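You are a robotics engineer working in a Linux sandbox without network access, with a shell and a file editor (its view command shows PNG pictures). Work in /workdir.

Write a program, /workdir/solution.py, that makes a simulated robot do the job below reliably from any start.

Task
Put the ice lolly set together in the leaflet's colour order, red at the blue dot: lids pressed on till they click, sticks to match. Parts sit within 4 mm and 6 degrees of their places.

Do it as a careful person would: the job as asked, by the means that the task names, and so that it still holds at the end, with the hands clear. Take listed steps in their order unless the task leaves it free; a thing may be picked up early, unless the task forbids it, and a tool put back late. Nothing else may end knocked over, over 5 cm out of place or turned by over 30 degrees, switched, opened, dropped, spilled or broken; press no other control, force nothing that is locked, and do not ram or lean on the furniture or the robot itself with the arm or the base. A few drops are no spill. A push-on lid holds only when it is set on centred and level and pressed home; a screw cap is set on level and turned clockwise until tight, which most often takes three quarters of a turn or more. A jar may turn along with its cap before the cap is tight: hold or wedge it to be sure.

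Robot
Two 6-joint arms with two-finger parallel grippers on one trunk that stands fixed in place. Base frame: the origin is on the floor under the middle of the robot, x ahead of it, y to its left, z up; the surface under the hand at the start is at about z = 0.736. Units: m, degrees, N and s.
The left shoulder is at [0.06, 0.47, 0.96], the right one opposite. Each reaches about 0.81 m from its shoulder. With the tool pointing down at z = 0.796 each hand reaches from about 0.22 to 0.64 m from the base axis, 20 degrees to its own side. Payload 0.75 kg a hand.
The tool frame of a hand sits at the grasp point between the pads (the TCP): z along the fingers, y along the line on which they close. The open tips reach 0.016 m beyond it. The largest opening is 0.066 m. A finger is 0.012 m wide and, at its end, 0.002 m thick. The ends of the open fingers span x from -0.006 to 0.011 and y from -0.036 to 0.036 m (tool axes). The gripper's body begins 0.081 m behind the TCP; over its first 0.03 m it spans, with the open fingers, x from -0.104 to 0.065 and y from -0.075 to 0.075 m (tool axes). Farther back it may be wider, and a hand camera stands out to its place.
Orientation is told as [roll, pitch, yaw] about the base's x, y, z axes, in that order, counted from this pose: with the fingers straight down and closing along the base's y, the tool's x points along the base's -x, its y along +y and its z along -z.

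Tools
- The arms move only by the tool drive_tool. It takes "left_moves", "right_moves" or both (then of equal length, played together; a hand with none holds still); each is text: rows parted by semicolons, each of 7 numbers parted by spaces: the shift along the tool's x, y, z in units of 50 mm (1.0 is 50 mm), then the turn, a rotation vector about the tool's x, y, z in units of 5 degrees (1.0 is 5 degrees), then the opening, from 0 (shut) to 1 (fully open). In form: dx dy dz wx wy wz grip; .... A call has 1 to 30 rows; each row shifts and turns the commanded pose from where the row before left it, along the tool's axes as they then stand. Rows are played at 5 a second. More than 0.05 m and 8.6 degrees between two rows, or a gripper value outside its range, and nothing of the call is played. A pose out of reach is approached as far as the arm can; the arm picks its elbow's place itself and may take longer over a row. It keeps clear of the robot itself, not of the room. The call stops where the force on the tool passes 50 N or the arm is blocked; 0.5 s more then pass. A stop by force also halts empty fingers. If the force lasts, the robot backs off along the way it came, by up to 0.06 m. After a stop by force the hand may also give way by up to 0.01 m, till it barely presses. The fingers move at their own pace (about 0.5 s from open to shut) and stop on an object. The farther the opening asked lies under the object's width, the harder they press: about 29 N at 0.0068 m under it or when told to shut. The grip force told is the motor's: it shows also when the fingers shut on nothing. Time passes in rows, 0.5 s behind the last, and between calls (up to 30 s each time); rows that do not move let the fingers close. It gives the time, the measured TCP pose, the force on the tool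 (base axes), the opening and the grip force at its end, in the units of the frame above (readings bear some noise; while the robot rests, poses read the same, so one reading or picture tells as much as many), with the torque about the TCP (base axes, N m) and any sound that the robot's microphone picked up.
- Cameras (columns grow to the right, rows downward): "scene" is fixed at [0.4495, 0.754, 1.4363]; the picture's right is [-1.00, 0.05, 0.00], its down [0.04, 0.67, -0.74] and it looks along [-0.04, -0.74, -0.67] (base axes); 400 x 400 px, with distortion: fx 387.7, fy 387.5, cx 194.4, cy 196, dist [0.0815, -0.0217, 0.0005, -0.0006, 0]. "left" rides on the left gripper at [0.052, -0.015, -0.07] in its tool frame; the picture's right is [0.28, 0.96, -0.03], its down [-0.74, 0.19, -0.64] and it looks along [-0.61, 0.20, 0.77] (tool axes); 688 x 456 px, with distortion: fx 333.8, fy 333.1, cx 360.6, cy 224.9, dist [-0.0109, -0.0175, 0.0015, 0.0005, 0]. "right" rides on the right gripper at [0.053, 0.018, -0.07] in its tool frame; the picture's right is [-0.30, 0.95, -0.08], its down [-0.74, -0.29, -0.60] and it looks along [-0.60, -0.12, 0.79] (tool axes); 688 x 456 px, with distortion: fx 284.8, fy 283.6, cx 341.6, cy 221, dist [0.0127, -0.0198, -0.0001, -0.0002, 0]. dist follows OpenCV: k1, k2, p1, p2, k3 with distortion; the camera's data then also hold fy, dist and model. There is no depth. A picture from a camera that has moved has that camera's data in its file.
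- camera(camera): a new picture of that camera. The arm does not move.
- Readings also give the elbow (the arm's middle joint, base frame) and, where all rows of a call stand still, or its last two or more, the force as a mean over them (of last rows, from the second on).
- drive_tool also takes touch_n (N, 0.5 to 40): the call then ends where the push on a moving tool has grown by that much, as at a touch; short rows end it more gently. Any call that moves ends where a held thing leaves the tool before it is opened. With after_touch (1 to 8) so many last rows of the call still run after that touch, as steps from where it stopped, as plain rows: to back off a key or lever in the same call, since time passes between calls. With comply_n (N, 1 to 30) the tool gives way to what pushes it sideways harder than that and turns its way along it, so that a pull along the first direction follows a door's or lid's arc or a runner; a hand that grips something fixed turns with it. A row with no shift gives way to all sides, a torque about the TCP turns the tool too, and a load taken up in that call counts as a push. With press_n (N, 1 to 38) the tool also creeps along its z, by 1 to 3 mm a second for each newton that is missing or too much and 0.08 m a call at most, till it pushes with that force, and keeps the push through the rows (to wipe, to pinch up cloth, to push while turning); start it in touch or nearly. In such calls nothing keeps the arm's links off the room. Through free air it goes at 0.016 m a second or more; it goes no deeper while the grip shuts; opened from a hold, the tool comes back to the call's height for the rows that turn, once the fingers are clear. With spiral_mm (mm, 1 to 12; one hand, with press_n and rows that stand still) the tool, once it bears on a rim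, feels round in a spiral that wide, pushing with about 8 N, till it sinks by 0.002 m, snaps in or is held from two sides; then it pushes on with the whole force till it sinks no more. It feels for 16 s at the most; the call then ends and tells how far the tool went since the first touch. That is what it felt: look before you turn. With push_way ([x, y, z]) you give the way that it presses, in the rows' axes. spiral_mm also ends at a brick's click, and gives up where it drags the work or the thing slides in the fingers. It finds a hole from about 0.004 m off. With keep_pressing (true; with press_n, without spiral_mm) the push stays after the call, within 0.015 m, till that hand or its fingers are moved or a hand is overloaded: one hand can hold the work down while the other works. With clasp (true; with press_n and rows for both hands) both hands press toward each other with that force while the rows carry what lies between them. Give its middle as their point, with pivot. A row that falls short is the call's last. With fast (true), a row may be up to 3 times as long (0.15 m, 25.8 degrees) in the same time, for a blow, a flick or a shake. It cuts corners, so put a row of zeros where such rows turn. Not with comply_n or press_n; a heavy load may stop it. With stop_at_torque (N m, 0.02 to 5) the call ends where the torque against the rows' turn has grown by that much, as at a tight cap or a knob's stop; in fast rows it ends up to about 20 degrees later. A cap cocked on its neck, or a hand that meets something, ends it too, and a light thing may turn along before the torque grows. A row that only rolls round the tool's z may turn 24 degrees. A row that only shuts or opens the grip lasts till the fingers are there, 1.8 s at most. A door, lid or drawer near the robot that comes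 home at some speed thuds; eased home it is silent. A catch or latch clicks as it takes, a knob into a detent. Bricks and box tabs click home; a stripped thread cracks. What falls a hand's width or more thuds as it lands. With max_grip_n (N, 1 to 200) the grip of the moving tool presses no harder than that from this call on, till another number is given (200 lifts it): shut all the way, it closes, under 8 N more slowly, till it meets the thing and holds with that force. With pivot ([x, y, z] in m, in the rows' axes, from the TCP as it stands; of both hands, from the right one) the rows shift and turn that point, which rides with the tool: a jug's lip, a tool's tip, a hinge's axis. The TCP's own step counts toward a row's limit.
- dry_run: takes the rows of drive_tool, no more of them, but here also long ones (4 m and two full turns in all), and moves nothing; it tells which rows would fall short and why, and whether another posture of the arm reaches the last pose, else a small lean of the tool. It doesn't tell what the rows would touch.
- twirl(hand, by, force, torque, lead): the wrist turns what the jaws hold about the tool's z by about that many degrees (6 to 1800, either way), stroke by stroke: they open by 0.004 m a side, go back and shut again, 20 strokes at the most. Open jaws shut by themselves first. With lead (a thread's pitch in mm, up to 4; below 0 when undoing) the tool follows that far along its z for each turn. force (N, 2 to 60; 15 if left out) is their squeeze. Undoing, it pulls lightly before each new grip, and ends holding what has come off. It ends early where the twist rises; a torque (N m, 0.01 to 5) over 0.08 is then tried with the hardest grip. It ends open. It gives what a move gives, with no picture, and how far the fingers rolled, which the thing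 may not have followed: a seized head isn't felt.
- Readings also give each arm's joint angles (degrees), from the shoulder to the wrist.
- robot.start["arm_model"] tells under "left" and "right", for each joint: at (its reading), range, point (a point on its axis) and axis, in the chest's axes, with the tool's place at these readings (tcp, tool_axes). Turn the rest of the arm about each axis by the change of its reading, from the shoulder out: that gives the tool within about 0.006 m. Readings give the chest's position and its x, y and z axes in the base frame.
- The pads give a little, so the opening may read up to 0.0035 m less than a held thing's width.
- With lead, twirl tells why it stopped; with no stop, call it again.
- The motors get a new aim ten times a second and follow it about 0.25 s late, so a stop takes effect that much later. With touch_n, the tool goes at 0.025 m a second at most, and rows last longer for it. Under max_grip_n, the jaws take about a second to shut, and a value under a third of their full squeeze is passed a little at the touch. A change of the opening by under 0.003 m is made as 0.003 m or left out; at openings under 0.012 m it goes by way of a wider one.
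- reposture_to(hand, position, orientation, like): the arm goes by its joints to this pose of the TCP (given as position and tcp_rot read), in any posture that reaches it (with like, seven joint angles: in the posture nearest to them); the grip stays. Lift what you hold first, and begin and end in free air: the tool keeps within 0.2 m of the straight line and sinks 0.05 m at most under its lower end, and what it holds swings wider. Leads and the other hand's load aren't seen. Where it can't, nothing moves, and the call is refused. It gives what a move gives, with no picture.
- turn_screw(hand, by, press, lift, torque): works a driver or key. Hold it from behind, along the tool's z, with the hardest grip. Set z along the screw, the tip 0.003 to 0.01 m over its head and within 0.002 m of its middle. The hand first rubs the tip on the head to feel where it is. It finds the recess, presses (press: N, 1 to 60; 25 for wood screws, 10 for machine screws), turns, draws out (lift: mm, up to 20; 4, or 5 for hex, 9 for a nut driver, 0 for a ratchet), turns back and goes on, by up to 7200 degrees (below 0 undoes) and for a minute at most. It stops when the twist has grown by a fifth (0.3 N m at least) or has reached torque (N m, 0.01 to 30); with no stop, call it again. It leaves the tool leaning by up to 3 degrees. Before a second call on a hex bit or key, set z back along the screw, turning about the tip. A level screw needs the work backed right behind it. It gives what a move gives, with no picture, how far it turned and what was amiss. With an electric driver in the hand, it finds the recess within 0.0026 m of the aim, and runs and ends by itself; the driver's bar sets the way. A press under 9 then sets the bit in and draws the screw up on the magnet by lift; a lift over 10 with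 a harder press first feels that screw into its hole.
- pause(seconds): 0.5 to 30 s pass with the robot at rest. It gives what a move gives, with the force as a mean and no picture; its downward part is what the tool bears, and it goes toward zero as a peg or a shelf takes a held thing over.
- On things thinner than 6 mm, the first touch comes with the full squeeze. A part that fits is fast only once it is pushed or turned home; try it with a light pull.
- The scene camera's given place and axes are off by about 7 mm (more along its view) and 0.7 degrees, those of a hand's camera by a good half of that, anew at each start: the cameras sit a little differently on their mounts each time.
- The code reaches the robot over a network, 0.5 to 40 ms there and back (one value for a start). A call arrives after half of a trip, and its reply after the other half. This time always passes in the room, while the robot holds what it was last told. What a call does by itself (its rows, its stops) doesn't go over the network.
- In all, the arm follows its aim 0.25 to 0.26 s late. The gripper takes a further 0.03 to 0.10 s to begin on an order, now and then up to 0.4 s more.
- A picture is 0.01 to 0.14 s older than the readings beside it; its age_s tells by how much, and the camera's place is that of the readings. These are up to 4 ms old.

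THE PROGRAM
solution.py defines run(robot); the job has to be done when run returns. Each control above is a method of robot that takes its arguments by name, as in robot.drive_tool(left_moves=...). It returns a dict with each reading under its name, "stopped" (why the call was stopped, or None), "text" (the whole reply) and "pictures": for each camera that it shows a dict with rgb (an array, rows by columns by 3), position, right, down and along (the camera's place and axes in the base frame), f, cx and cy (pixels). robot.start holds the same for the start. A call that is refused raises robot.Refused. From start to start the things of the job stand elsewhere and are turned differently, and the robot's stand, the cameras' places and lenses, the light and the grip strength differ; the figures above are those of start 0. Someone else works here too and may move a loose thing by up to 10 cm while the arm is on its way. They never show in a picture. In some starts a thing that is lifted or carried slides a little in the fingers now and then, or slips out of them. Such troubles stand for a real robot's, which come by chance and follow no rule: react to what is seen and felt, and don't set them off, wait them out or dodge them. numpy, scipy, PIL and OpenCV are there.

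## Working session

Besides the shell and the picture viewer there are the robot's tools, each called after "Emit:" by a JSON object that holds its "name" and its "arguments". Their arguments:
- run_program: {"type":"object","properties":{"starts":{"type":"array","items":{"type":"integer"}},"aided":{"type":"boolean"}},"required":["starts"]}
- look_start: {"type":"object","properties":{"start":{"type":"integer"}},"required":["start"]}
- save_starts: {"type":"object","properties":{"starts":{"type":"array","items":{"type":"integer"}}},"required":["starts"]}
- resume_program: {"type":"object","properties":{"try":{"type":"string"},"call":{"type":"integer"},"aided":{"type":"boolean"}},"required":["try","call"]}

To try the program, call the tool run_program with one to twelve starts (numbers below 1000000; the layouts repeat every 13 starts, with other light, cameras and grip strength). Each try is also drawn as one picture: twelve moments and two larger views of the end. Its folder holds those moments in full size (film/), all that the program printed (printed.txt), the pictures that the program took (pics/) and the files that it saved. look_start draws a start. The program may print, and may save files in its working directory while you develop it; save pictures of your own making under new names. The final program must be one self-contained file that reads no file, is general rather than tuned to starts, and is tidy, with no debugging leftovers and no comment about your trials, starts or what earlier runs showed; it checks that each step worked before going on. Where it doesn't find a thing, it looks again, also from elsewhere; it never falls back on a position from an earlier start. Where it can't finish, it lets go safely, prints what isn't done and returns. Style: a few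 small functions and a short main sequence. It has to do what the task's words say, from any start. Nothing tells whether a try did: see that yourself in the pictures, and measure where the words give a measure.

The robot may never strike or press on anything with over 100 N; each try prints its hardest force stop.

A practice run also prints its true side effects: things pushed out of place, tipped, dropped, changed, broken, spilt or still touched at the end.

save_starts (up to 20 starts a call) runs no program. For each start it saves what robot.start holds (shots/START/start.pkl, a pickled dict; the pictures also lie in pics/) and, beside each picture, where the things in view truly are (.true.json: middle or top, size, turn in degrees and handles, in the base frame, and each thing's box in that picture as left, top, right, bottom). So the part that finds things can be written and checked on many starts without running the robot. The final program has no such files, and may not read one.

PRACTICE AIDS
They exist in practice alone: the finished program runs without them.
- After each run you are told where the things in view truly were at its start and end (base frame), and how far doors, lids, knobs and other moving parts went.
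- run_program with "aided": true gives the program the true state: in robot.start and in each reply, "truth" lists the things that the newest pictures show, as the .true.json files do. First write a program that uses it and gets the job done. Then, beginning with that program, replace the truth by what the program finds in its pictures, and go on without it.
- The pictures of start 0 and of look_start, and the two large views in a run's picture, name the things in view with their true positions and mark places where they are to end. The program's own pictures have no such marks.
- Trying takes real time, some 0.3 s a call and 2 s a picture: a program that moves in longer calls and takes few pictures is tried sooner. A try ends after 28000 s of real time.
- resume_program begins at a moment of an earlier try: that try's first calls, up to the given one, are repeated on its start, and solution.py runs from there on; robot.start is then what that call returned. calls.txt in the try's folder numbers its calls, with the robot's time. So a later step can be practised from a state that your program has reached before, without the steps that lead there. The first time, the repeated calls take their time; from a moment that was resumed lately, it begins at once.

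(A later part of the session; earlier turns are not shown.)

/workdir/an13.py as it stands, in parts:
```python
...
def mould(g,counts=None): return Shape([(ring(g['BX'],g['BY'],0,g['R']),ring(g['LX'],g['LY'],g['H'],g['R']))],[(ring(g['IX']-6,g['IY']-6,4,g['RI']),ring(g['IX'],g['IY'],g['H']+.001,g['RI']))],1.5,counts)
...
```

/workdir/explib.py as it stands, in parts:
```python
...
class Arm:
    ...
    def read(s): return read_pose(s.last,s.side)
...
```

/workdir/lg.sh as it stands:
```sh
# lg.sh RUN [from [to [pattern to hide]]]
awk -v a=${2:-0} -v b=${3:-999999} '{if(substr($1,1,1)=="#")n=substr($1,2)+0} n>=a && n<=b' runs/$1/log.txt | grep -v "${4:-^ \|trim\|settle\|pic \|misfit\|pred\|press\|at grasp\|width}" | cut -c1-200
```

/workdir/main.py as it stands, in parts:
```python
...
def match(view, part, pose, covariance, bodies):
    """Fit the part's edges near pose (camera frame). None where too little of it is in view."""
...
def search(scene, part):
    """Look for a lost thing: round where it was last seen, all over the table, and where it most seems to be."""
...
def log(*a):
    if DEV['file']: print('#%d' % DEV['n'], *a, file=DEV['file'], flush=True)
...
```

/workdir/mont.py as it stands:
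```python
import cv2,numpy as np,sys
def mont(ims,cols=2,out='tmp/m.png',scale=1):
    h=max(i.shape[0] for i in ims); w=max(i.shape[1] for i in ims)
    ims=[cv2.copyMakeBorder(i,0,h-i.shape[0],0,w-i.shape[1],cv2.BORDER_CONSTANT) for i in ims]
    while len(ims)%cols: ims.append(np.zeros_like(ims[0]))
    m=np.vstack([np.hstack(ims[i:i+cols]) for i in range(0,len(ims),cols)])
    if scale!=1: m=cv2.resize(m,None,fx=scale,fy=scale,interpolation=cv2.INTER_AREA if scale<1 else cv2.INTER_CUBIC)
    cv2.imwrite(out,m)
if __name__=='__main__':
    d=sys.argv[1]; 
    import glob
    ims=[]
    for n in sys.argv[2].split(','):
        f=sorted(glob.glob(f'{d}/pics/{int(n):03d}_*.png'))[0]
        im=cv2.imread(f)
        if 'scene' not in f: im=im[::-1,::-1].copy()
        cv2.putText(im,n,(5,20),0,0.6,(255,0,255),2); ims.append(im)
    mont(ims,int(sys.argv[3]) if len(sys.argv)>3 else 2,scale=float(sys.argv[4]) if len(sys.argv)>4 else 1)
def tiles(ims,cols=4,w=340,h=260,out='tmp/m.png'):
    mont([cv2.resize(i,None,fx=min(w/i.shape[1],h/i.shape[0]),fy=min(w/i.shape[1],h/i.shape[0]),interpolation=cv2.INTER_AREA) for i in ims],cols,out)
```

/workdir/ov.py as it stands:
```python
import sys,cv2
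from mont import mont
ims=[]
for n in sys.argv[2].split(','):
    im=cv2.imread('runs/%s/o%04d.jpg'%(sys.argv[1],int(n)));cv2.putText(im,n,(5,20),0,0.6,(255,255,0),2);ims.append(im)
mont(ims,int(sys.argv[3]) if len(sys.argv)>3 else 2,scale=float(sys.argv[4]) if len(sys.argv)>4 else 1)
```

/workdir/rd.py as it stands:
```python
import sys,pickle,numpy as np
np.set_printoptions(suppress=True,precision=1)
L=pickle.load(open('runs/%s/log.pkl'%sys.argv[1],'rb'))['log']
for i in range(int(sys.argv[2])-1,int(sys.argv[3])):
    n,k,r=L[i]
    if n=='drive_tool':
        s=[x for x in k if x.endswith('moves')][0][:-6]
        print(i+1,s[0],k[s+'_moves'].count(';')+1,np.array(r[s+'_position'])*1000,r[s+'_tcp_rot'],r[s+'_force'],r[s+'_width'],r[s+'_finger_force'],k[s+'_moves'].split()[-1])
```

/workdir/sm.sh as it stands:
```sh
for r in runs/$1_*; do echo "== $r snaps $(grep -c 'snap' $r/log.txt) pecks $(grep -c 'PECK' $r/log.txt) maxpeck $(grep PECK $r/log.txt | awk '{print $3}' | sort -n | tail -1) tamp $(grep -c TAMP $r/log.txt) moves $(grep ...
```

Emit:
{"name": "run_program", "arguments": {"starts": [221,222,223,225,226,229,232,235,236,239,244,245]}}

```text
start 221: the program ran to its end; ended at 3812 s after 1462 calls; force stops 0; side effects: none; picture: runs/023_start221/film.png
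truly, at the start (base frame, m): lolly stand middle [0.361, 0.069, 0.763], turned -76.0 degrees; lolly mould middle [0.496, 0.402, 0.782], turned -5.0 degrees; red lolly stick middle [0.548, 0.163, 0.802], turned -91.0 degrees; lolly mould middle [0.576, 0.262, 0.782], turned 148.0 degrees; yellow lolly stick middle [0.546, 0.057, 0.802], turned -91.0 degrees; lolly mould middle [0.395, 0.359, 0.782], turned -9.0 degrees; green lolly stick middle [0.545, 0.004, 0.802], turned -91.0 degrees; lolly mould middle [0.481, 0.313, 0.782], turned 172.0 degrees; blue lolly stick middle [0.547, 0.11, 0.802], turned -91.0 degrees; red drip lid middle [0.505, -0.21, 0.745], turned 46.0 degrees; yellow drip lid middle [0.301, -0.084, 0.745], turned -168.0 degrees; green drip lid middle [0.376, -0.219, 0.745], turned -9.0 degrees; blue drip lid middle [0.556, -0.083, 0.745], turned 3.0 degrees; stick holder middle [0.545, 0.083, 0.757], turned -91.0 degrees
truly, at the end (base frame, m): lolly stand middle [0.367, 0.081, 0.763], turned -78.0 degrees; lolly mould middle [0.359, 0.117, 0.787], turned -78.0 degrees; red lolly stick middle [0.548, 0.165, 0.802], turned -91.0 degrees; lolly mould middle [0.391, -0.027, 0.787], turned 102.0 degrees; yellow lolly stick middle [0.359, 0.117, 0.824], turned -78.0 degrees; lolly mould middle [0.376, 0.044, 0.787], turned -78.0 degrees; green lolly stick middle [0.376, 0.044, 0.824], turned -79.0 degrees; lolly mould middle [0.356, 0.179, 0.802], turned 92.0 degrees; blue lolly stick middle [0.391, -0.027, 0.824], turned -77.0 degrees; red drip lid middle [0.308, 0.177, 0.803], turned 92.0 degrees; yellow drip lid middle [0.359, 0.117, 0.835], turned 102.0 degrees; green drip lid middle [0.376, 0.044, 0.835], turned 103.0 degrees; blue drip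 lid middle [0.391, -0.027, 0.835], turned 102.0 degrees; stick holder middle [0.544, 0.085, 0.757], turned -91.0 degrees
red lid: the red lid is not where it was
red lid: the red lid was not found
red lid: the red lid was not found
white mould: the red lid was not found
white mould: the red lid was not found
white mould: the red lid was not found
white mould: the red lid was not found
white mould: the red lid was not found
white mould: the red lid was not found
white mould: the red lid was not found
white mould: the red lid was not found
DEV TIME LIMIT

start 222: the program ran to its end; ended at 942 s after 801 calls; force stops 0; side effects: none; picture: runs/023_start222/film.png
truly, at the start (base frame, m): lolly stand middle [0.393, -0.069, 0.758], turned -38.0 degrees; lolly mould middle [0.477, 0.062, 0.775], turned 50.0 degrees; red lolly stick middle [0.579, -0.124, 0.794], turned -79.0 degrees; lolly mould middle [0.414, 0.159, 0.775], turned 104.0 degrees; yellow lolly stick middle [0.602, -0.22, 0.794], turned -79.0 degrees; lolly mould middle [0.584, 0.28, 0.775], turned 173.0 degrees; green lolly stick middle [0.575, -0.174, 0.794], turned -69.0 degrees; lolly mould middle [0.464, 0.301, 0.775], turned -9.0 degrees; blue lolly stick middle [0.573, -0.076, 0.794], turned -79.0 degrees; red drip lid middle [0.504, -0.349, 0.742], turned -2.0 degrees; yellow drip lid middle [0.401, -0.292, 0.742], turned -161.0 degrees; green drip lid middle [0.38, -0.39, 0.742], turned -43.0 degrees; blue drip lid middle [0.594, -0.303, 0.742], turned -177.0 degrees; stick holder middle [0.586, -0.148, 0.752], turned -79.0 degrees; leaflet middle [0.748, -0.139, 0.859], turned -93.0 degrees
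truly, at the end (base frame, m): lolly stand middle [0.391, -0.07, 0.758], turned -38.0 degrees; lolly mould middle [0.472, -0.132, 0.78], turned -38.0 degrees; lolly mould middle [0.31, -0.007, 0.78], turned 142.0 degrees; yellow lolly stick middle [0.364, -0.049, 0.814], turned -37.0 degrees; lolly mould middle [0.418, -0.092, 0.78], turned 142.0 degrees; green lolly stick middle [0.418, -0.092, 0.814], turned -38.0 degrees; lolly mould middle [0.364, -0.049, 0.78], turned -38.0 degrees; blue lolly stick middle [0.472, -0.132, 0.814], turned -39.0 degrees; red drip lid middle [0.31, -0.007, 0.824], turned 143.0 degrees; yellow drip lid middle [0.364, -0.049, 0.824], turned -37.0 degrees; green drip lid middle [0.418, -0.092, 0.824], turned -38.0 degrees; blue drip lid middle [0.472, -0.132, 0.824], turned 141.0 degrees
The lolly set is put together.

start 223: the program ran to its end; ended at 1220 s after 891 calls; force stops 0; side effects: none; picture: runs/023_start223/film.png
truly, at the start (base frame, m): lolly stand middle [0.398, 0.048, 0.766], turned -154.0 degrees; lolly mould middle [0.489, 0.434, 0.785], turned -65.0 degrees; red lolly stick middle [0.627, 0.098, 0.805], turned -97.0 degrees; lolly mould middle [0.341, 0.274, 0.785], turned 66.0 degrees; yellow lolly stick middle [0.624, 0.045, 0.805], turned 83.0 degrees; lolly mould middle [0.411, 0.382, 0.785], turned 94.0 degrees; green lolly stick middle [0.637, 0.151, 0.805], turned -97.0 degrees; lolly mould middle [0.477, 0.335, 0.785], turned 93.0 degrees; blue lolly stick middle [0.615, -0.008, 0.805], turned 83.0 degrees; red drip lid middle [0.667, -0.314, 0.748], turned -26.0 degrees; yellow drip lid middle [0.584, -0.173, 0.748], turned 113.0 degrees; green drip lid middle [0.374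, -0.233, 0.748], turned -152.0 degrees; blue drip lid middle [0.476, -0.276, 0.748], turned -100.0 degrees; stick holder middle [0.626, 0.072, 0.759], turned -97.0 degrees
truly, at the end (base frame, m): lolly stand middle [0.396, 0.05, 0.766], turned -155.0 degrees; lolly mould middle [0.497, 0.098, 0.79], turned 25.0 degrees; red lolly stick middle [0.497, 0.098, 0.827], turned -154.0 degrees; lolly mould middle [0.43, 0.066, 0.79], turned 25.0 degrees; yellow lolly stick middle [0.431, 0.066, 0.827], turned 25.0 degrees; lolly mould middle [0.362, 0.034, 0.79], turned -155.0 degrees; green lolly stick middle [0.362, 0.034, 0.827], turned -156.0 degrees; lolly mould middle [0.295, 0.003, 0.79], turned 25.0 degrees; blue lolly stick middle [0.295, 0.003, 0.827], turned 25.0 degrees; red drip lid middle [0.497, 0.098, 0.838], turned 25.0 degrees; yellow drip lid middle [0.43, 0.066, 0.838], turned -155.0 degrees; green drip lid middle [0.362, 0.034, 0.838], turned -156.0 degrees; blue drip lid middle [0.295, 0.003, 0.838], turned -155.0 degrees
white mould: the left arm was stopped
white mould: it has left the fingers
blue stick: there is no way to bring the blue stick to its place
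The lolly set is put together.

start 225: the program ran to its end; ended at 873 s after 678 calls; force stops 0; side effects: none; picture: runs/023_start225/film.png
truly, at the start (base frame, m): lolly stand middle [0.377, 0.065, 0.756], turned -89.0 degrees; lolly mould middle [0.662, 0.074, 0.773], turned -87.0 degrees; red lolly stick middle [0.542, 0.073, 0.793], turned 77.0 degrees; lolly mould middle [0.492, 0.346, 0.773], turned 164.0 degrees; yellow lolly stick middle [0.55, 0.019, 0.793], turned -99.0 degrees; lolly mould middle [0.628, 0.296, 0.773], turned -168.0 degrees; green lolly stick middle [0.575, 0.166, 0.793], turned -99.0 degrees; lolly mould middle [0.537, 0.26, 0.773], turned -157.0 degrees; blue lolly stick middle [0.564, 0.118, 0.793], turned 81.0 degrees; red drip lid middle [0.451, -0.197, 0.739], turned -111.0 degrees; yellow drip lid middle [0.569, -0.176, 0.739], turned 98.0 degrees; green drip lid middle [0.581, -0.295, 0.739], turned 41.0 degrees; blue drip lid middle [0.51, -0.092, 0.739], turned 111.0 degrees; stick holder middle [0.561, 0.093, 0.75], turned -99.0 degrees
truly, at the end (base frame, m): lolly stand middle [0.371, 0.063, 0.756], turned -87.0 degrees; lolly mould middle [0.366, 0.167, 0.778], turned -88.0 degrees; red lolly stick middle [0.366, 0.168, 0.813], turned 91.0 degrees; lolly mould middle [0.372, 0.028, 0.778], turned 93.0 degrees; yellow lolly stick middle [0.369, 0.098, 0.813], turned -87.0 degrees; lolly mould middle [0.375, -0.042, 0.778], turned 93.0 degrees; green lolly stick middle [0.372, 0.029, 0.813], turned -88.0 degrees; lolly mould middle [0.369, 0.098, 0.778], turned 93.0 degrees; blue lolly stick middle [0.375, -0.042, 0.813], turned 92.0 degrees; red drip lid middle [0.366, 0.167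, 0.823], turned -88.0 degrees; yellow drip lid middle [0.369, 0.098, 0.823], turned 93.0 degrees; green drip lid middle [0.372, 0.028, 0.823], turned 92.0 degrees; blue drip lid middle [0.375, -0.042, 0.823], turned 91.0 degrees
The lolly set is put together.

start 226: the program ran to its end; ended at 936 s after 755 calls; force stops 0; side effects: none; picture: runs/023_start226/film.png
truly, at the start (base frame, m): lolly stand middle [0.408, -0.062, 0.771], turned 97.0 degrees; lolly mould middle [0.38, 0.119, 0.788], turned -153.0 degrees; red lolly stick middle [0.597, -0.03, 0.807], turned 86.0 degrees; lolly mould middle [0.423, 0.259, 0.788], turned -15.0 degrees; yellow lolly stick middle [0.594, -0.08, 0.807], turned -94.0 degrees; lolly mould middle [0.526, 0.059, 0.788], turned -107.0 degrees; green lolly stick middle [0.603, 0.068, 0.807], turned -94.0 degrees; lolly mould middle [0.529, 0.186, 0.788], turned -25.0 degrees; blue lolly stick middle [0.597, 0.019, 0.807], turned 86.0 degrees; red drip lid middle [0.55, -0.143, 0.754], turned 11.0 degrees; yellow drip lid middle [0.712, -0.251, 0.754], turned 134.0 degrees; green drip lid middle [0.298, -0.212, 0.754], turned 138.0 degrees; blue drip lid middle [0.423, -0.308, 0.754], turned 49.0 degrees; stick holder middle [0.597, -0.006, 0.765], turned -94.0 degrees
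truly, at the end (base frame, m): lolly stand middle [0.397, -0.062, 0.771], turned 96.0 degrees; lolly mould middle [0.409, -0.165, 0.793], turned -84.0 degrees; red lolly stick middle [0.409, -0.165, 0.827], turned 96.0 degrees; lolly mould middle [0.394, -0.028, 0.793], turned -84.0 degrees; yellow lolly stick middle [0.402, -0.097, 0.827], turned -82.0 degrees; lolly mould middle [0.386, 0.041, 0.793], turned -84.0 degrees; green lolly stick middle [0.394, -0.028, 0.827], turned -83.0 degrees; lolly mould middle [0.402, -0.097, 0.793], turned -84.0 degrees; blue lolly stick middle [0.386, 0.041, 0.827], turned 95.0 degrees; red drip lid middle [0.409, -0.165, 0.838], turned 97.0 degrees; yellow drip lid middle [0.402, -0.097, 0.838], turned 98.0 degrees; green drip lid middle [0.394, -0.028, 0.838], turned 97.0 degrees; blue drip lid middle [0.386, 0.041, 0.838], turned 96.0 degrees
The lolly set is put together.

start 229: the program ran to its end; ended at 1070 s after 883 calls; force stops 0; side effects: none; picture: runs/023_start229/film.png
truly, at the start (base frame, m): lolly stand middle [0.36, 0.057, 0.769], turned -47.0 degrees; lolly mould middle [0.557, 0.271, 0.787], turned 53.0 degrees; red lolly stick middle [0.596, 0.062, 0.807], turned -94.0 degrees; lolly mould middle [0.348, 0.337, 0.787], turned -33.0 degrees; yellow lolly stick middle [0.589, -0.041, 0.807], turned -94.0 degrees; lolly mould middle [0.504, 0.349, 0.787], turned -12.0 degrees; green lolly stick middle [0.6, 0.113, 0.807], turned -94.0 degrees; lolly mould middle [0.528, 0.201, 0.787], turned -133.0 degrees; blue lolly stick middle [0.593, 0.01, 0.807], turned -94.0 degrees; red drip lid middle [0.436, -0.223, 0.753], turned 149.0 degrees; yellow drip lid middle [0.653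, -0.128, 0.753], turned -75.0 degrees; green drip lid middle [0.567, -0.194, 0.753], turned 35.0 degrees; blue drip lid middle [0.361, -0.276, 0.753], turned -26.0 degrees; stick holder middle [0.596, 0.036, 0.763], turned -94.0 degrees
truly, at the end (base frame, m): lolly stand middle [0.349, 0.058, 0.769], turned -47.0 degrees; lolly mould middle [0.373, 0.032, 0.793], turned -47.0 degrees; red lolly stick middle [0.274, 0.136, 0.828], turned 131.0 degrees; lolly mould middle [0.324, 0.083, 0.793], turned -47.0 degrees; yellow lolly stick middle [0.324, 0.084, 0.828], turned -48.0 degrees; lolly mould middle [0.422, -0.021, 0.793], turned -46.0 degrees; green lolly stick middle [0.373, 0.032, 0.828], turned 132.0 degrees; lolly mould middle [0.275, 0.136, 0.793], turned 133.0 degrees; blue lolly stick middle [0.422, -0.021, 0.828], turned -46.0 degrees; red drip lid middle [0.275, 0.136, 0.839], turned 132.0 degrees; yellow drip lid middle [0.324, 0.083, 0.839], turned -47.0 degrees; green drip lid middle [0.373, 0.032, 0.839], turned 132.0 degrees; blue drip lid middle [0.422, -0.021, 0.839], turned 134.0 degrees
The lolly set is put together.

start 232: the program ran to its end; ended at 1112 s after 723 calls; force stops 0; side effects: none; picture: runs/023_start232/film.png
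truly, at the start (base frame, m): lolly stand middle [0.345, 0.155, 0.776], turned -30.0 degrees; lolly mould middle [0.362, 0.354, 0.795], turned 22.0 degrees; red lolly stick middle [0.575, 0.133, 0.816], turned -85.0 degrees; lolly mould middle [0.575, 0.265, 0.795], turned 86.0 degrees; yellow lolly stick middle [0.585, 0.026, 0.816], turned -85.0 degrees; lolly mould middle [0.66, 0.167, 0.795], turned -180.0 degrees; green lolly stick middle [0.574, 0.187, 0.816], turned -85.0 degrees; lolly mould middle [0.643, 0.23, 0.795], turned -75.0 degrees; blue lolly stick middle [0.583, 0.08, 0.816], turned -85.0 degrees; red drip lid middle [0.358, -0.04, 0.758], turned 159.0 degrees; yellow drip lid middle [0.561, -0.052, 0.758], turned -20.0 degrees; green drip lid middle [0.587, -0.183, 0.758], turned 25.0 degrees; blue drip lid middle [0.49, -0.247, 0.758], turned 90.0 degrees; stick holder middle [0.579, 0.106, 0.769], turned -85.0 degrees
truly, at the end (base frame, m): lolly stand middle [0.338, 0.161, 0.776], turned -30.0 degrees; lolly mould middle [0.305, 0.18, 0.8], turned -30.0 degrees; red lolly stick middle [0.239, 0.217, 0.837], turned -26.0 degrees; lolly mould middle [0.239, 0.217, 0.8], turned 150.0 degrees; yellow lolly stick middle [0.305, 0.18, 0.837], turned -30.0 degrees; lolly mould middle [0.436, 0.104, 0.8], turned 150.0 degrees; green lolly stick middle [0.369, 0.143, 0.837], turned 150.0 degrees; lolly mould middle [0.37, 0.143, 0.8], turned 150.0 degrees; blue lolly stick middle [0.436, 0.104, 0.837], turned 150.0 degrees; red drip lid middle [0.239, 0.217, 0.849], turned -28.0 degrees; yellow drip lid middle [0.305, 0.18, 0.849], turned -30.0 degrees; green drip lid middle [0.37, 0.143, 0.849], turned 150.0 degrees; blue drip lid middle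 [0.436, 0.104, 0.849], turned 150.0 degrees
The lolly set is put together.

start 235: the program ran to its end; ended at 954 s after 791 calls; force stops 0; side effects: none; picture: runs/023_start235/film.png
truly, at the start (base frame, m): lolly stand middle [0.393, -0.069, 0.758], turned -38.0 degrees; lolly mould middle [0.477, 0.062, 0.775], turned 50.0 degrees; red lolly stick middle [0.579, -0.124, 0.794], turned -79.0 degrees; lolly mould middle [0.414, 0.159, 0.775], turned 104.0 degrees; yellow lolly stick middle [0.602, -0.22, 0.794], turned -79.0 degrees; lolly mould middle [0.584, 0.28, 0.775], turned 173.0 degrees; green lolly stick middle [0.575, -0.174, 0.794], turned -69.0 degrees; lolly mould middle [0.464, 0.301, 0.775], turned -9.0 degrees; blue lolly stick middle [0.573, -0.076, 0.794], turned -79.0 degrees; red drip lid middle [0.504, -0.349, 0.742], turned -2.0 degrees; yellow drip lid middle [0.401, -0.292, 0.742], turned -161.0 degrees; green drip lid middle [0.38, -0.39, 0.742], turned -43.0 degrees; blue drip lid middle [0.594, -0.303, 0.742], turned -177.0 degrees; stick holder middle [0.586, -0.148, 0.752], turned -79.0 degrees; leaflet middle [0.748, -0.139, 0.859], turned -93.0 degrees
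truly, at the end (base frame, m): lolly stand middle [0.387, -0.072, 0.758], turned -38.0 degrees; lolly mould middle [0.469, -0.135, 0.78], turned -38.0 degrees; red lolly stick middle [0.307, -0.01, 0.814], turned -37.0 degrees; lolly mould middle [0.307, -0.009, 0.78], turned 142.0 degrees; yellow lolly stick middle [0.359, -0.051, 0.814], turned -37.0 degrees; lolly mould middle [0.414, -0.092, 0.78], turned 142.0 degrees; green lolly stick middle [0.414, -0.092, 0.814], turned -36.0 degrees; lolly mould middle [0.36, -0.051, 0.78], turned -38.0 degrees; blue lolly stick middle [0.469, -0.134, 0.814], turned -37.0 degrees; red drip lid middle [0.307, -0.009, 0.824], turned 143.0 degrees; yellow drip lid middle [0.36, -0.051, 0.824], turned -37.0 degrees; green drip lid middle [0.414, -0.092, 0.824], turned -37.0 degrees; blue drip lid middle [0.469, -0.135, 0.824], turned 143.0 degrees
The lolly set is put together.

start 236: the program ran to its end; ended at 1245 s after 827 calls; force stops 0; side effects: none; picture: runs/023_start236/film.png
truly, at the start (base frame, m): lolly stand middle [0.398, 0.048, 0.766], turned -154.0 degrees; lolly mould middle [0.489, 0.434, 0.785], turned -65.0 degrees; red lolly stick middle [0.627, 0.098, 0.805], turned -97.0 degrees; lolly mould middle [0.341, 0.274, 0.785], turned 66.0 degrees; yellow lolly stick middle [0.624, 0.045, 0.805], turned 83.0 degrees; lolly mould middle [0.411, 0.382, 0.785], turned 94.0 degrees; green lolly stick middle [0.637, 0.151, 0.805], turned -97.0 degrees; lolly mould middle [0.477, 0.335, 0.785], turned 93.0 degrees; blue lolly stick middle [0.615, -0.008, 0.805], turned 83.0 degrees; red drip lid middle [0.667, -0.314, 0.748], turned -26.0 degrees; yellow drip lid middle [0.584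, -0.173, 0.748], turned 113.0 degrees; green drip lid middle [0.374, -0.233, 0.748], turned -152.0 degrees; blue drip lid middle [0.476, -0.276, 0.748], turned -100.0 degrees; stick holder middle [0.626, 0.071, 0.759], turned -97.0 degrees
truly, at the end (base frame, m): lolly stand middle [0.392, 0.046, 0.766], turned -154.0 degrees; lolly mould middle [0.493, 0.095, 0.79], turned 26.0 degrees; red lolly stick middle [0.493, 0.095, 0.827], turned -152.0 degrees; lolly mould middle [0.358, 0.03, 0.79], turned 26.0 degrees; yellow lolly stick middle [0.425, 0.062, 0.827], turned 24.0 degrees; lolly mould middle [0.291, -0.002, 0.79], turned 25.0 degrees; green lolly stick middle [0.357, 0.03, 0.827], turned -155.0 degrees; lolly mould middle [0.425, 0.062, 0.79], turned -154.0 degrees; blue lolly stick middle [0.291, -0.002, 0.827], turned 25.0 degrees; red drip lid middle [0.493, 0.095, 0.838], turned 27.0 degrees; yellow drip lid middle [0.425, 0.062, 0.838], turned 24.0 degrees; green drip lid middle [0.358, 0.03, 0.838], turned -155.0 degrees; blue drip lid middle [0.291, -0.002, 0.838], turned -155.0 degrees
The lolly set is put together.

start 239: the program ran to its end; ended at 915 s after 813 calls; force stops 0; side effects: none; picture: runs/023_start239/film.png
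truly, at the start (base frame, m): lolly stand middle [0.408, -0.062, 0.771], turned 97.0 degrees; lolly mould middle [0.38, 0.119, 0.788], turned -153.0 degrees; red lolly stick middle [0.597, -0.03, 0.807], turned 86.0 degrees; lolly mould middle [0.423, 0.259, 0.788], turned -15.0 degrees; yellow lolly stick middle [0.594, -0.08, 0.807], turned -94.0 degrees; lolly mould middle [0.526, 0.059, 0.788], turned -107.0 degrees; green lolly stick middle [0.603, 0.068, 0.807], turned -94.0 degrees; lolly mould middle [0.529, 0.186, 0.788], turned -25.0 degrees; blue lolly stick middle [0.597, 0.019, 0.807], turned 86.0 degrees; red drip lid middle [0.55, -0.143, 0.754], turned 11.0 degrees; yellow drip lid middle [0.712, -0.251, 0.754], turned 134.0 degrees; green drip lid middle [0.298, -0.212, 0.754], turned 138.0 degrees; blue drip lid middle [0.423, -0.308, 0.754], turned 49.0 degrees; stick holder middle [0.597, -0.006, 0.765], turned -94.0 degrees; leaflet middle [0.766, 0.055, 0.878], turned -83.0 degrees
truly, at the end (base frame, m): lolly stand middle [0.405, -0.062, 0.771], turned 97.0 degrees; lolly mould middle [0.418, -0.165, 0.793], turned -83.0 degrees; red lolly stick middle [0.418, -0.165, 0.827], turned 99.0 degrees; lolly mould middle [0.401, -0.027, 0.793], turned -83.0 degrees; yellow lolly stick middle [0.409, -0.096, 0.827], turned -82.0 degrees; lolly mould middle [0.394, 0.041, 0.793], turned -83.0 degrees; green lolly stick middle [0.401, -0.026, 0.827], turned -83.0 degrees; lolly mould middle [0.409, -0.096, 0.793], turned -83.0 degrees; blue lolly stick middle [0.394, 0.041, 0.827], turned 96.0 degrees; red drip lid middle [0.418, -0.165, 0.838], turned 98.0 degrees; yellow drip lid middle [0.409, -0.096, 0.838], turned 98.0 degrees; green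 drip lid middle [0.401, -0.027, 0.838], turned 97.0 degrees; blue drip lid middle [0.394, 0.041, 0.838], turned 97.0 degrees
The lolly set is put together.

start 244: the program ran to its end; ended at 1124 s after 956 calls; force stops 0; side effects: none; picture: runs/023_start244/film.png
truly, at the start (base frame, m): lolly stand middle [0.393, -0.071, 0.768], turned -82.0 degrees; lolly mould middle [0.377, 0.194, 0.785], turned -65.0 degrees; red lolly stick middle [0.596, 0.039, 0.805], turned -93.0 degrees; lolly mould middle [0.42, 0.403, 0.785], turned 101.0 degrees; yellow lolly stick middle [0.59, -0.062, 0.805], turned -93.0 degrees; lolly mould middle [0.498, 0.167, 0.785], turned 27.0 degrees; green lolly stick middle [0.596, -0.012, 0.805], turned -93.0 degrees; lolly mould middle [0.502, 0.278, 0.785], turned 127.0 degrees; blue lolly stick middle [0.586, 0.087, 0.805], turned -91.0 degrees; red drip lid middle [0.352, -0.345, 0.751], turned -13.0 degrees; yellow drip lid middle [0.593, -0.157, 0.751], turned -30.0 degrees; green drip lid middle [0.674, -0.287, 0.751], turned 53.0 degrees; blue drip lid middle [0.542, -0.297, 0.751], turned -163.0 degrees; stick holder middle [0.596, 0.014, 0.762], turned -93.0 degrees
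truly, at the end (base frame, m): lolly stand middle [0.376, -0.078, 0.768], turned -84.0 degrees; lolly mould middle [0.372, -0.044, 0.79], turned -84.0 degrees; red lolly stick middle [0.365, 0.028, 0.825], turned -85.0 degrees; yellow lolly stick middle [0.372, -0.044, 0.825], turned -83.0 degrees; lolly mould middle [0.38, -0.114, 0.79], turned -84.0 degrees; green lolly stick middle [0.38, -0.114, 0.825], turned -84.0 degrees; lolly mould middle [0.365, 0.028, 0.79], turned 96.0 degrees; blue lolly stick middle [0.387, -0.183, 0.825], turned -86.0 degrees; red drip lid middle [0.365, 0.028, 0.836], turned 96.0 degrees; yellow drip lid middle [0.372, -0.044, 0.836], turned -83.0 degrees; green drip lid middle [0.38, -0.114, 0.836], turned 96.0 degrees; blue drip lid middle [0.387, -0.183, 0.836], turned -86.0 degrees
The lolly set is put together.

start 245: the program ran to its end; ended at 987 s after 743 calls; force stops 0; side effects: none; picture: runs/023_start245/film.png
truly, at the start (base frame, m): lolly stand middle [0.345, 0.155, 0.776], turned -30.0 degrees; lolly mould middle [0.362, 0.354, 0.795], turned 22.0 degrees; red lolly stick middle [0.575, 0.133, 0.816], turned -85.0 degrees; lolly mould middle [0.575, 0.265, 0.795], turned 86.0 degrees; yellow lolly stick middle [0.585, 0.026, 0.816], turned -85.0 degrees; lolly mould middle [0.66, 0.167, 0.795], turned -180.0 degrees; green lolly stick middle [0.574, 0.187, 0.816], turned -85.0 degrees; lolly mould middle [0.643, 0.23, 0.795], turned -75.0 degrees; blue lolly stick middle [0.583, 0.08, 0.816], turned -85.0 degrees; red drip lid middle [0.358, -0.04, 0.758], turned 159.0 degrees; yellow drip lid middle [0.561, -0.052, 0.758], turned -20.0 degrees; green drip lid middle [0.587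, -0.183, 0.758], turned 25.0 degrees; blue drip lid middle [0.49, -0.247, 0.758], turned 90.0 degrees; stick holder middle [0.579, 0.106, 0.769], turned -85.0 degrees
truly, at the end (base frame, m): lolly stand middle [0.337, 0.159, 0.776], turned -30.0 degrees; lolly mould middle [0.239, 0.217, 0.8], turned -31.0 degrees; red lolly stick middle [0.239, 0.217, 0.837], turned -28.0 degrees; lolly mould middle [0.305, 0.178, 0.8], turned 150.0 degrees; yellow lolly stick middle [0.305, 0.178, 0.837], turned -30.0 degrees; lolly mould middle [0.435, 0.103, 0.8], turned 150.0 degrees; green lolly stick middle [0.37, 0.142, 0.837], turned -31.0 degrees; lolly mould middle [0.37, 0.141, 0.8], turned 150.0 degrees; red drip lid middle [0.239, 0.217, 0.849], turned -29.0 degrees; yellow drip lid middle [0.305, 0.178, 0.849], turned -30.0 degrees; green drip lid middle [0.37, 0.141, 0.849], turned 149.0 degrees
The lolly set is put together.
```

```bash
cd /workdir; sh sm.sh 023 | cut -c1-260; n=$(grep -m1 TROUBLE runs/023_start221/log.txt | sed 's/^#\([0-9]*\).*/\1/'); sh lg.sh 023_start221 $((n-75)) $((n+3)) 'trim\|settle' | tail -42 | cut -c1-170
```

```text
== runs/023_start221 snaps 4 pecks 21 maxpeck 3 tamp 0 moves 12 #57  22 1.06;#312 TROUBLE the red lid is not where it was;#320 SEARCH red lid 0.12;#330 SEARCH red lid 0.22;#349 SEARCH red lid inf;#386 SEARCH red lid 0.1;#394 TROUBLE the red lid was not found;#
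== runs/023_start222 snaps 4 pecks 26 maxpeck 2 tamp 0 moves 12 #61  22 0.98;
== runs/023_start223 snaps 4 pecks 23 maxpeck 4 tamp 0 moves 17 #60  22 1.06;#252 TROUBLE the left arm was stopped;#258 SEARCH mould 0.12;#267 SEARCH mould 0.22;#763 TROUBLE there is no way to bring the blue stick to its place;
#252   TEXT ['heard: thud', 'stopped in row 7 (left hand): the held thing left the tool; the commanded pose is now the measured one']
== runs/023_start225 snaps 4 pecks 17 maxpeck 3 tamp 0 moves 12 #64  22 0.99;
== runs/023_start226 snaps 4 pecks 20 maxpeck 1 tamp 0 moves 12 #59  22 0.97;
== runs/023_start229 snaps 4 pecks 26 maxpeck 2 tamp 0 moves 15 #61  22 1.03;
== runs/023_start232 snaps 4 pecks 13 maxpeck 0 tamp 0 moves 13 #61 explore False 22 1.07;#120  44 1.07;
== runs/023_start235 snaps 4 pecks 27 maxpeck 4 tamp 0 moves 12 #63  22 0.97;
== runs/023_start236 snaps 4 pecks 18 maxpeck 2 tamp 0 moves 14 #59 explore False 22 1.06;#122  44 1.07;#122 SEARCH wood holder 0.12;
== runs/023_start239 snaps 4 pecks 29 maxpeck 3 tamp 0 moves 12 #58  22 0.98;
== runs/023_start244 snaps 4 pecks 22 maxpeck 2 tamp 4 moves 14 #61  22 1.01;
== runs/023_start245 snaps 4 pecks 14 maxpeck 1 tamp 0 moves 13 #62  22 1.07;
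#246 MOVE red lid rs+52 0
#250   pic 250 r lid:0.93/4/280 lid:0.93/1/280
#254   pic 254 r lid:0.90/1/215 lid:0.90/0/215
#257  at grasp [ 0.43 -0.22 -0.18 -0.02  0.21  0.52]
#258  width 0.0352 0.035936629917954134
#260   pic 260 r lid:0.96/3/139 lid:0.96/2/142
#260  in hand [-0.02  1.13 -0.65 -0.64 -0.24  0.12]
#264  observer at 0.22, cos -0.23
#266   pic 265 r stand:- stand:- mould:0.81/5/96 mould:0.80/5/96 lid:0.97/0/141 lid:0.97/0/144
#266   pic 266 l stand:0.91/4/277 stand:0.92/3/276 mould:- mould:- lid:0.90/12/232 lid:0.90/10/232
#266  misfit [-3.70  1.74 15.09 -0.73 -0.02  1.83] True
#273   pic 272 r stand:- stand:- mould:0.72/0/68 mould:0.73/0/69 lid:0.98/0/144 lid:0.98/0/145
#273   pic 273 l stand:0.90/0/266 stand:0.90/1/266 mould:- mould:- lid:0.89/4/232 lid:0.89/4/231
#273  misfit [-1.23 -0.29  5.08  0.40  0.19 -0.13] True
#277  pre [-0.31  1.46 -0.27  0.38  0.50  0.06]
#280   pic 279 r stand:- stand:- mould:0.78/0/55 mould:0.78/0/54 lid:0.93/0/145 lid:0.93/0/148
#280   pic 280 l stand:0.87/0/210 stand:0.88/1/207 mould:- mould:- lid:0.90/3/232 lid:0.90/2/232
#280  misfit [-0.55  1.69 -0.56  0.59  0.41  0.61] True
#280  PECK 0 -0.6
#283   pic 282 r stand:- stand:- mould:0.85/2/68 mould:0.85/2/68 lid:0.97/0/144 lid:0.97/0/146
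#283   pic 283 l stand:0.88/0/233 stand:0.88/0/233 mould:- mould:- lid:0.91/1/232 lid:0.91/1/232
#283  misfit [-0.41  2.20  5.52 -0.16  0.19  0.39] True
#289   pic 288 r stand:- stand:- mould:0.75/0/63 mould:0.78/1/64 lid:0.98/0/144 lid:0.98/0/145
#289   pic 289 l stand:0.90/0/255 stand:0.90/0/253 mould:- mould:- lid:0.89/1/243 lid:0.89/1/243
#289  misfit [-1.02  0.51  4.93  0.36  0.07 -0.41] True
#297  pre [-0.76  0.92  0.11  0.72  0.64 -0.37]
#300   pic 299 r stand:- stand:- mould:- mould:- lid:0.95/0/130 lid:0.96/0/129
#300   pic 300 l stand:0.89/0/215 stand:0.89/1/214 mould:- mould:- lid:0.87/1/240 lid:0.87/2/240
#300  misfit [-1.39  0.46 -3.92  0.67  0.58 -0.54] True
#300  PECK 1 -3.9
#301  press 4 [-1.0, -1.5, 4.6] [-0.20 -0.05  0.84  0.33 -0.23 -0.47] [0.3319, 0.1859, 0.8476]
#302  press 8 [2.4, 3.9, 6.3] [-0.22  0.54  1.19 -0.30  0.03 -0.35] [0.3323, 0.1861, 0.8474]
#303  press 12 [-4.8, -5.4, 12.0] [-0.25  0.87  2.16 -0.53 -0.19 -0.65] [0.3325, 0.1864, 0.8472]
#304  press 16 [0.5, 0.9, 15.6] [-0.27  1.45  2.57 -1.07 -0.11 -0.69] [0.3325, 0.1864, 0.847]
#305  press 20 [-0.7, 0.4, 21.4] [-0.37  2.10  2.93 -1.10  0.04 -0.96] [0.3325, 0.1862, 0.8464]
#306  press 24 [0.5, 1.8, 23.7] [-0.42  2.81  3.06 -1.80  0.37 -0.81] [0.3325, 0.1863, 0.8463]
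#307   TEXT ['heard: snap']
#307  press 28 [-0.3, 3.3, 25.5] [-0.55  3.38  3.50 -2.24  0.37 -1.06] [0.3312, 0.1866, 0.8458]
#312   nudged white stand
#312   pic 311 r stand:- stand:- mould:- mould:- lid:0.20/10/185 lid:0.15/4/293
#312   pic 312 l stand:0.10/6/307 stand:0.71/4/393 mould:- mould:- lid:0.08/7/313 lid:0.08/10/311
#312 TROUBLE the red lid is not where it was
```

```bash
cd /workdir && python3 rd.py 023_start221 305 316 | cut -c1-200; python3 ov.py 023_start221 299,300,311,312; for r in runs/02[123]_*; do grep -H -E "MOVE.*lid r?l?[se][+-](4|5|6)[0-9]" $r/log.txt | sed 's/runs.//; s/.log.txt//' ; done | tr '\n' ';'
```

```text
305 r 2 [332.5 186.2 846.4] [1.3, -50.4, 100.5] [-0.7, 0.4, 21.4] 0.0352 30.8 0.00000
306 r 2 [332.5 186.3 846.3] [1.0, -50.4, 100.7] [0.5, 1.8, 23.7] 0.0352 30.5 0.00000
307 r 2 [331.2 186.6 845.8] [1.0, -50.2, 100.8] [-0.3, 3.3, 25.5] 0.0352 31.2 0.00000
308 r 3 [332.7 186.5 846.4] [2.0, -50.9, 100.0] [-1.6, -1.5, 3.0] 0.0352 31.2 0.00000
309 r 3 [332.4 185.3 844.2] [2.1, -50.6, 100.0] [0.2, 1.0, 1.6] 0.0634 0.1 0.95758
310 r 6 [340.4 152.5 868.8] [1.2, -50.4, 100.4] [5.4, 7.2, -2.8] 0.0634 0.0 0.95758
313 l 3 [326.5 261.7 948.2] [-40.7, 13.6, 34.7] [4.0, -1.0, -0.1] 0.0535 0.0 0.81061
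314 l 4 [327.7 261.8 970.7] [-40.9, 13.4, 35.0] [0.9, -0.4, -2.2] 0.0535 0.1 0.81061
315 l 4 [327.4 261.6 991.8] [-41.2, 13.2, 35.2] [0.8, -0.2, -3.2] 0.0535 0.1 0.81061
316 r 3 [340.7 152.2 868.7] [1.3, -50.3, 100.4] [5.7, 7.5, -2.7] 0.0634 0.1 0.95758
021_start169:#252 MOVE red lid rs+52 0;021_start171:#228 MOVE red lid rs+52 0;021_start173:#233 MOVE red lid rs+52 0;022_start188:#274 MOVE red lid rs+52 0;022_start189:#233 MOVE red lid re+44 0;022_start201:#381 MOVE red lid rs+52 0;022_start202:#258 MOVE red lid re+44 0;022_start212:#326 MOVE red lid rs+44 0;023_start221:#246 MOVE red lid rs+52 0;023_start223:#371 MOVE red lid rs+52 0;023_start225:#238 MOVE red lid rs+44 0;023_start236:#287 MOVE red lid rs+52 0;023_start236:#444 MOVE yellow lid re+53 0.55;
```

View /workdir/tmp/m.png

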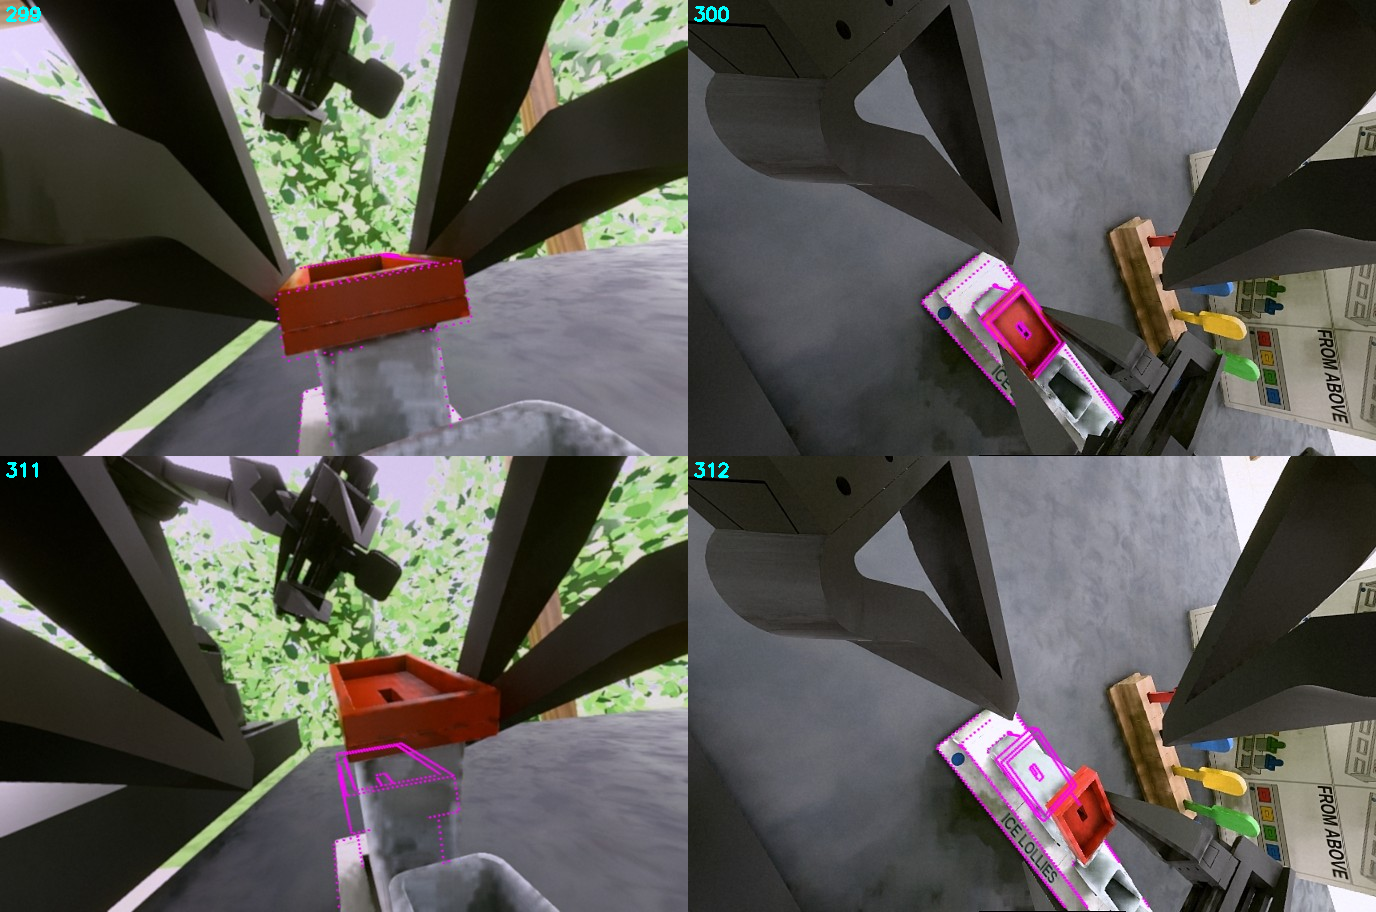

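```bash
cd /workdir && cat > st2.py <<'E'
import glob,re,collections
rows=[]
for f in sorted(glob.glob('runs/01[5-9]_*/log.txt')+glob.glob('runs/02*/log.txt')):
    t=open(f).read()
    for blk in re.split(r'(?=#\d+ MOVE)',t)[1:]:
        h=blk.split('\n')[0].split()
        if 'lid' not in h or ' press ' not in blk: continue
        b=blk[blk.index(' press '):];b=b.split('CHECKPOINT')[0]
        F=re.findall(r' press (\d+) .*?\] \[.*?\] \[(.*?)\]',b)
        g=[x for x in h if re.match(r'[lr][se][+-]',x)][0]
        if not F: continue
        z=[float(x[1].split(',')[2])*1000 for x in F]
        ev=('S' if 'nudged white stand' in b else '')+('M' if 'nudged white mould' in b else '')+('L' if re.search('nudged \w+ lid',b) else '')+('T' if 'TROUBLE' in b else '')+('F' if re.search('JUDGE white mould.*False',b) else '')
        rows.append((g[1],int(re.search(r'[+-]\d+',g)[0]),f[5:8]+'/'+f.split('start')[1].split('/')[0],h[0],int(F[-1][0]),'snap' in b,round(z[0]-z[-1],1),ev))
d=collections.defaultdict(list)
for r in rows: d[r[:2]].append(r)
for k in sorted(d): print(k,len(d[k]),[r[2:] for r in d[k] if r[-1]])
E
python3 st2.py
```

```text
('e', 4) 1 []
('e', 12) 2 []
('e', 20) 11 [('021/166', '#347', 16, True, 1.3, 'S'), ('023/244', '#235', 28, False, 23.7, 'S')]
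('e', 28) 5 [('020/156', '#418', 8, True, 1.1, 'S'), ('020/163', '#299', 28, True, 3.1, 'S')]
('e', 29) 2 [('022/202', '#469', 20, True, 1.6, 'S')]
('e', 32) 4 []
('e', 35) 1 [('020/161', '#707', 20, True, 2.6, 'S')]
('e', 36) 20 [('016/109', '#241', 25, True, 2.4, 'S'), ('017/128', '#285', 30, True, 2.1, 'S')]
('e', 44) 3 []
('e', 60) 2 [('019/132', '#284', 20, True, 1.6, 'S')]
('s', -4) 25 [('020/157', '#551', 16, True, 2.1, 'S'), ('020/165', '#699', 16, True, 1.8, 'S'), ('023/222', '#370', 36, True, 3.1, 'S'), ('023/244', '#483', 28, False, 11.7, 'S')]
('s', 4) 79 [('017/128', '#435', 40, False, -1.9, 'ST'), ('019/138', '#440', 24, True, 2.1, 'T'), ('021/174', '#386', 20, True, 3.2, 'S'), ('022/188', '#410', 36, False, 28.1, 'S'), ('022/207', '#424', 40, True, 3.1, 'S'), ('022/218', '#432', 8, True, 1.3, 'S'), ('023/226', '#445', 8, True, 1.5, 'S')]
('s', 12) 27 [('016/109', '#288', 20, True, 2.3, 'S'), ('017/117', '#432', 10, True, 0.7, 'S'), ('017/128', '#322', 35, True, -6.6, 'S'), ('019/151', '#408', 32, True, 2.4, 'T'), ('020/157', '#508', 16, True, 2.8, 'S'), ('022/188', '#532', 40, True, 21.9, 'S'), ('023/229', '#382', 20, True, 2.8, 'S')]
('s', 20) 17 [('020/157', '#356', 20, True, 2.5, 'S'), ('022/194', '#240', 32, True, 1.5, 'S'), ('022/201', '#630', 8, True, 0.8, 'F'), ('022/207', '#269', 32, True, 2.3, 'S'), ('023/222', '#252', 28, True, 3.7, 'S')]
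('s', 28) 23 [('019/138', '#391', 20, True, 2.3, 'S'), ('019/151', '#357', 28, True, 1.9, 'S'), ('023/225', '#288', 28, True, 2.1, 'S'), ('023/244', '#286', 28, False, 22.6, 'S')]
('s', 36) 4 []
('s', 44) 5 [('020/162', '#548', 12, True, 1.2, 'S')]
('s', 47) 1 []
('s', 52) 14 [('017/119', '#329', 30, True, 2.8, 'ST'), ('023/221', '#246', 28, True, 1.8, 'ST'), ('023/236', '#287', 16, True, 2.6, 'S')]/workdir/st2.py:13: SyntaxWarning: invalid escape sequence '\w'
  ev=('S' if 'nudged white stand' in b else '')+('M' if 'nudged white mould' in b else '')+('L' if re.search('nudged \w+ lid',b) else '')+('T' if 'TROUBLE' in b else '')+('F' if re.search('JUDGE white mould.*False',b) else '')
```

```bash
cd /workdir && cat >> st2.py <<'E'
print()
for k in sorted(d):
    if k[1]>=28: print(k,' '.join('%d%s/%.1f%s'%(r[4],'' if r[5] else '!',r[6],r[7]) for r in sorted(d[k],key=lambda r:r[4])))
import numpy as np
print(np.unique([r[4] for r in rows if r[5] and r[2][:3]>='019'],return_counts=True))
E
python3 st2.py 2>/dev/null | tail -14; sh lg.sh 017_start119 329 460 'trim\|settle\|misfit' | grep -A8 -m1 snap | cut -c1-150
```

```text
('e', 28) 8/1.1S 16/1.8 24/1.6 24/2.0 28/3.1S
('e', 29) 20/1.8 20/1.6S
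('e', 32) 12/1.3 16/1.6 20/1.5 24/1.4
('e', 35) 20/2.6S
('e', 36) 8/1.4 12/1.8 12/1.4 12/1.2 16/1.7 16/2.0 16/2.2 20/2.4 20/1.2 20/1.8 24/2.2 25/2.4S 28/1.6 28/2.1 28/2.0 28/2.3 30/1.9 30/5.6 30/2.1S 35/2.9
('e', 44) 20/1.8 25/1.8 28/1.6
('e', 60) 8/1.1 20/1.6S
('s', 28) 8/1.2 15/1.7 16/1.8 16/2.2 20/1.8 20/2.3S 20/2.2 20/2.9 24/1.8 25/2.0 28/1.9S 28/2.4 28/2.2 28/2.1S 28/1.8 28!/22.6S 30/2.0 30/2.1 32/3.7 32/2.9 32/1.8 32/3.3 32/4.2
('s', 36) 20/1.7 20/2.0 24!/2.8 28/3.3
('s', 44) 8/0.7 8/1.1 12/1.2S 24/1.6 28/3.3
('s', 47) 28/2.7
('s', 52) 8/1.2 12/0.7 16/2.6S 20/1.8 20/1.6 20/2.0 20/1.6 24/1.6 24/1.4 24/1.5 24/1.7 28/1.8 28/1.8ST 30/2.8ST
(array([ 8, 12, 16, 20, 24, 28, 32, 36, 40]), array([13, 16, 24, 27, 22, 42, 17, 12,  6]))
#387   TEXT ['heard: snap']
#387  press 30 [3.2, 3.1, 27.8] [0.47 4.27 2.73 1.68 0.85 0.92] [0.489, 0.0994, 0.8496]
#392   nudged white stand
#392   pic 391 r stand:- stand:- mould:- mould:- lid:0.24/6/134 lid:0.26/6/131
#392   pic 392 l stand:0.77/9/319 stand:0.87/1/315 mould:- mould:- lid:0.40/17/311 lid:0.21/7/315
#392 TROUBLE the red lid is not where it was
#402 CHECKPOINT cpu 67 [107.61 124.00] [599.17 278.00]
#402 SEARCH red lid 0.12
#421  found red lid on white mould [493.94  92.43 837.00] [0.07 0.17 0.98]
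```

```bash
cd /workdir && python3 - <<'E'
import glob,cv2,os,numpy as np
ims=[cv2.imread('runs/017_start119/o%04d.jpg'%n) for n in (391,392)]
f=sorted(glob.glob('runs/023_start221/pics/*.png'),key=lambda f:int(os.path.basename(f).split('_')[0]))
a=cv2.imread('runs/023_start221/o0311.jpg')[170:310,400:560];b=cv2.imread('runs/023_start221/o0312.jpg')[290:400,370:496]
c=cv2.imread('runs/023_start221/o0299.jpg')[220:370,250:500]
row=[cv2.resize(x,(w,380),interpolation=cv2.INTER_CUBIC) for x,w in ((a,400),(b,400),(c,576))]
cv2.imwrite('tmp/m.png',np.vstack([np.hstack(ims),np.hstack(row)]))
E
```

```text
(no output)
```

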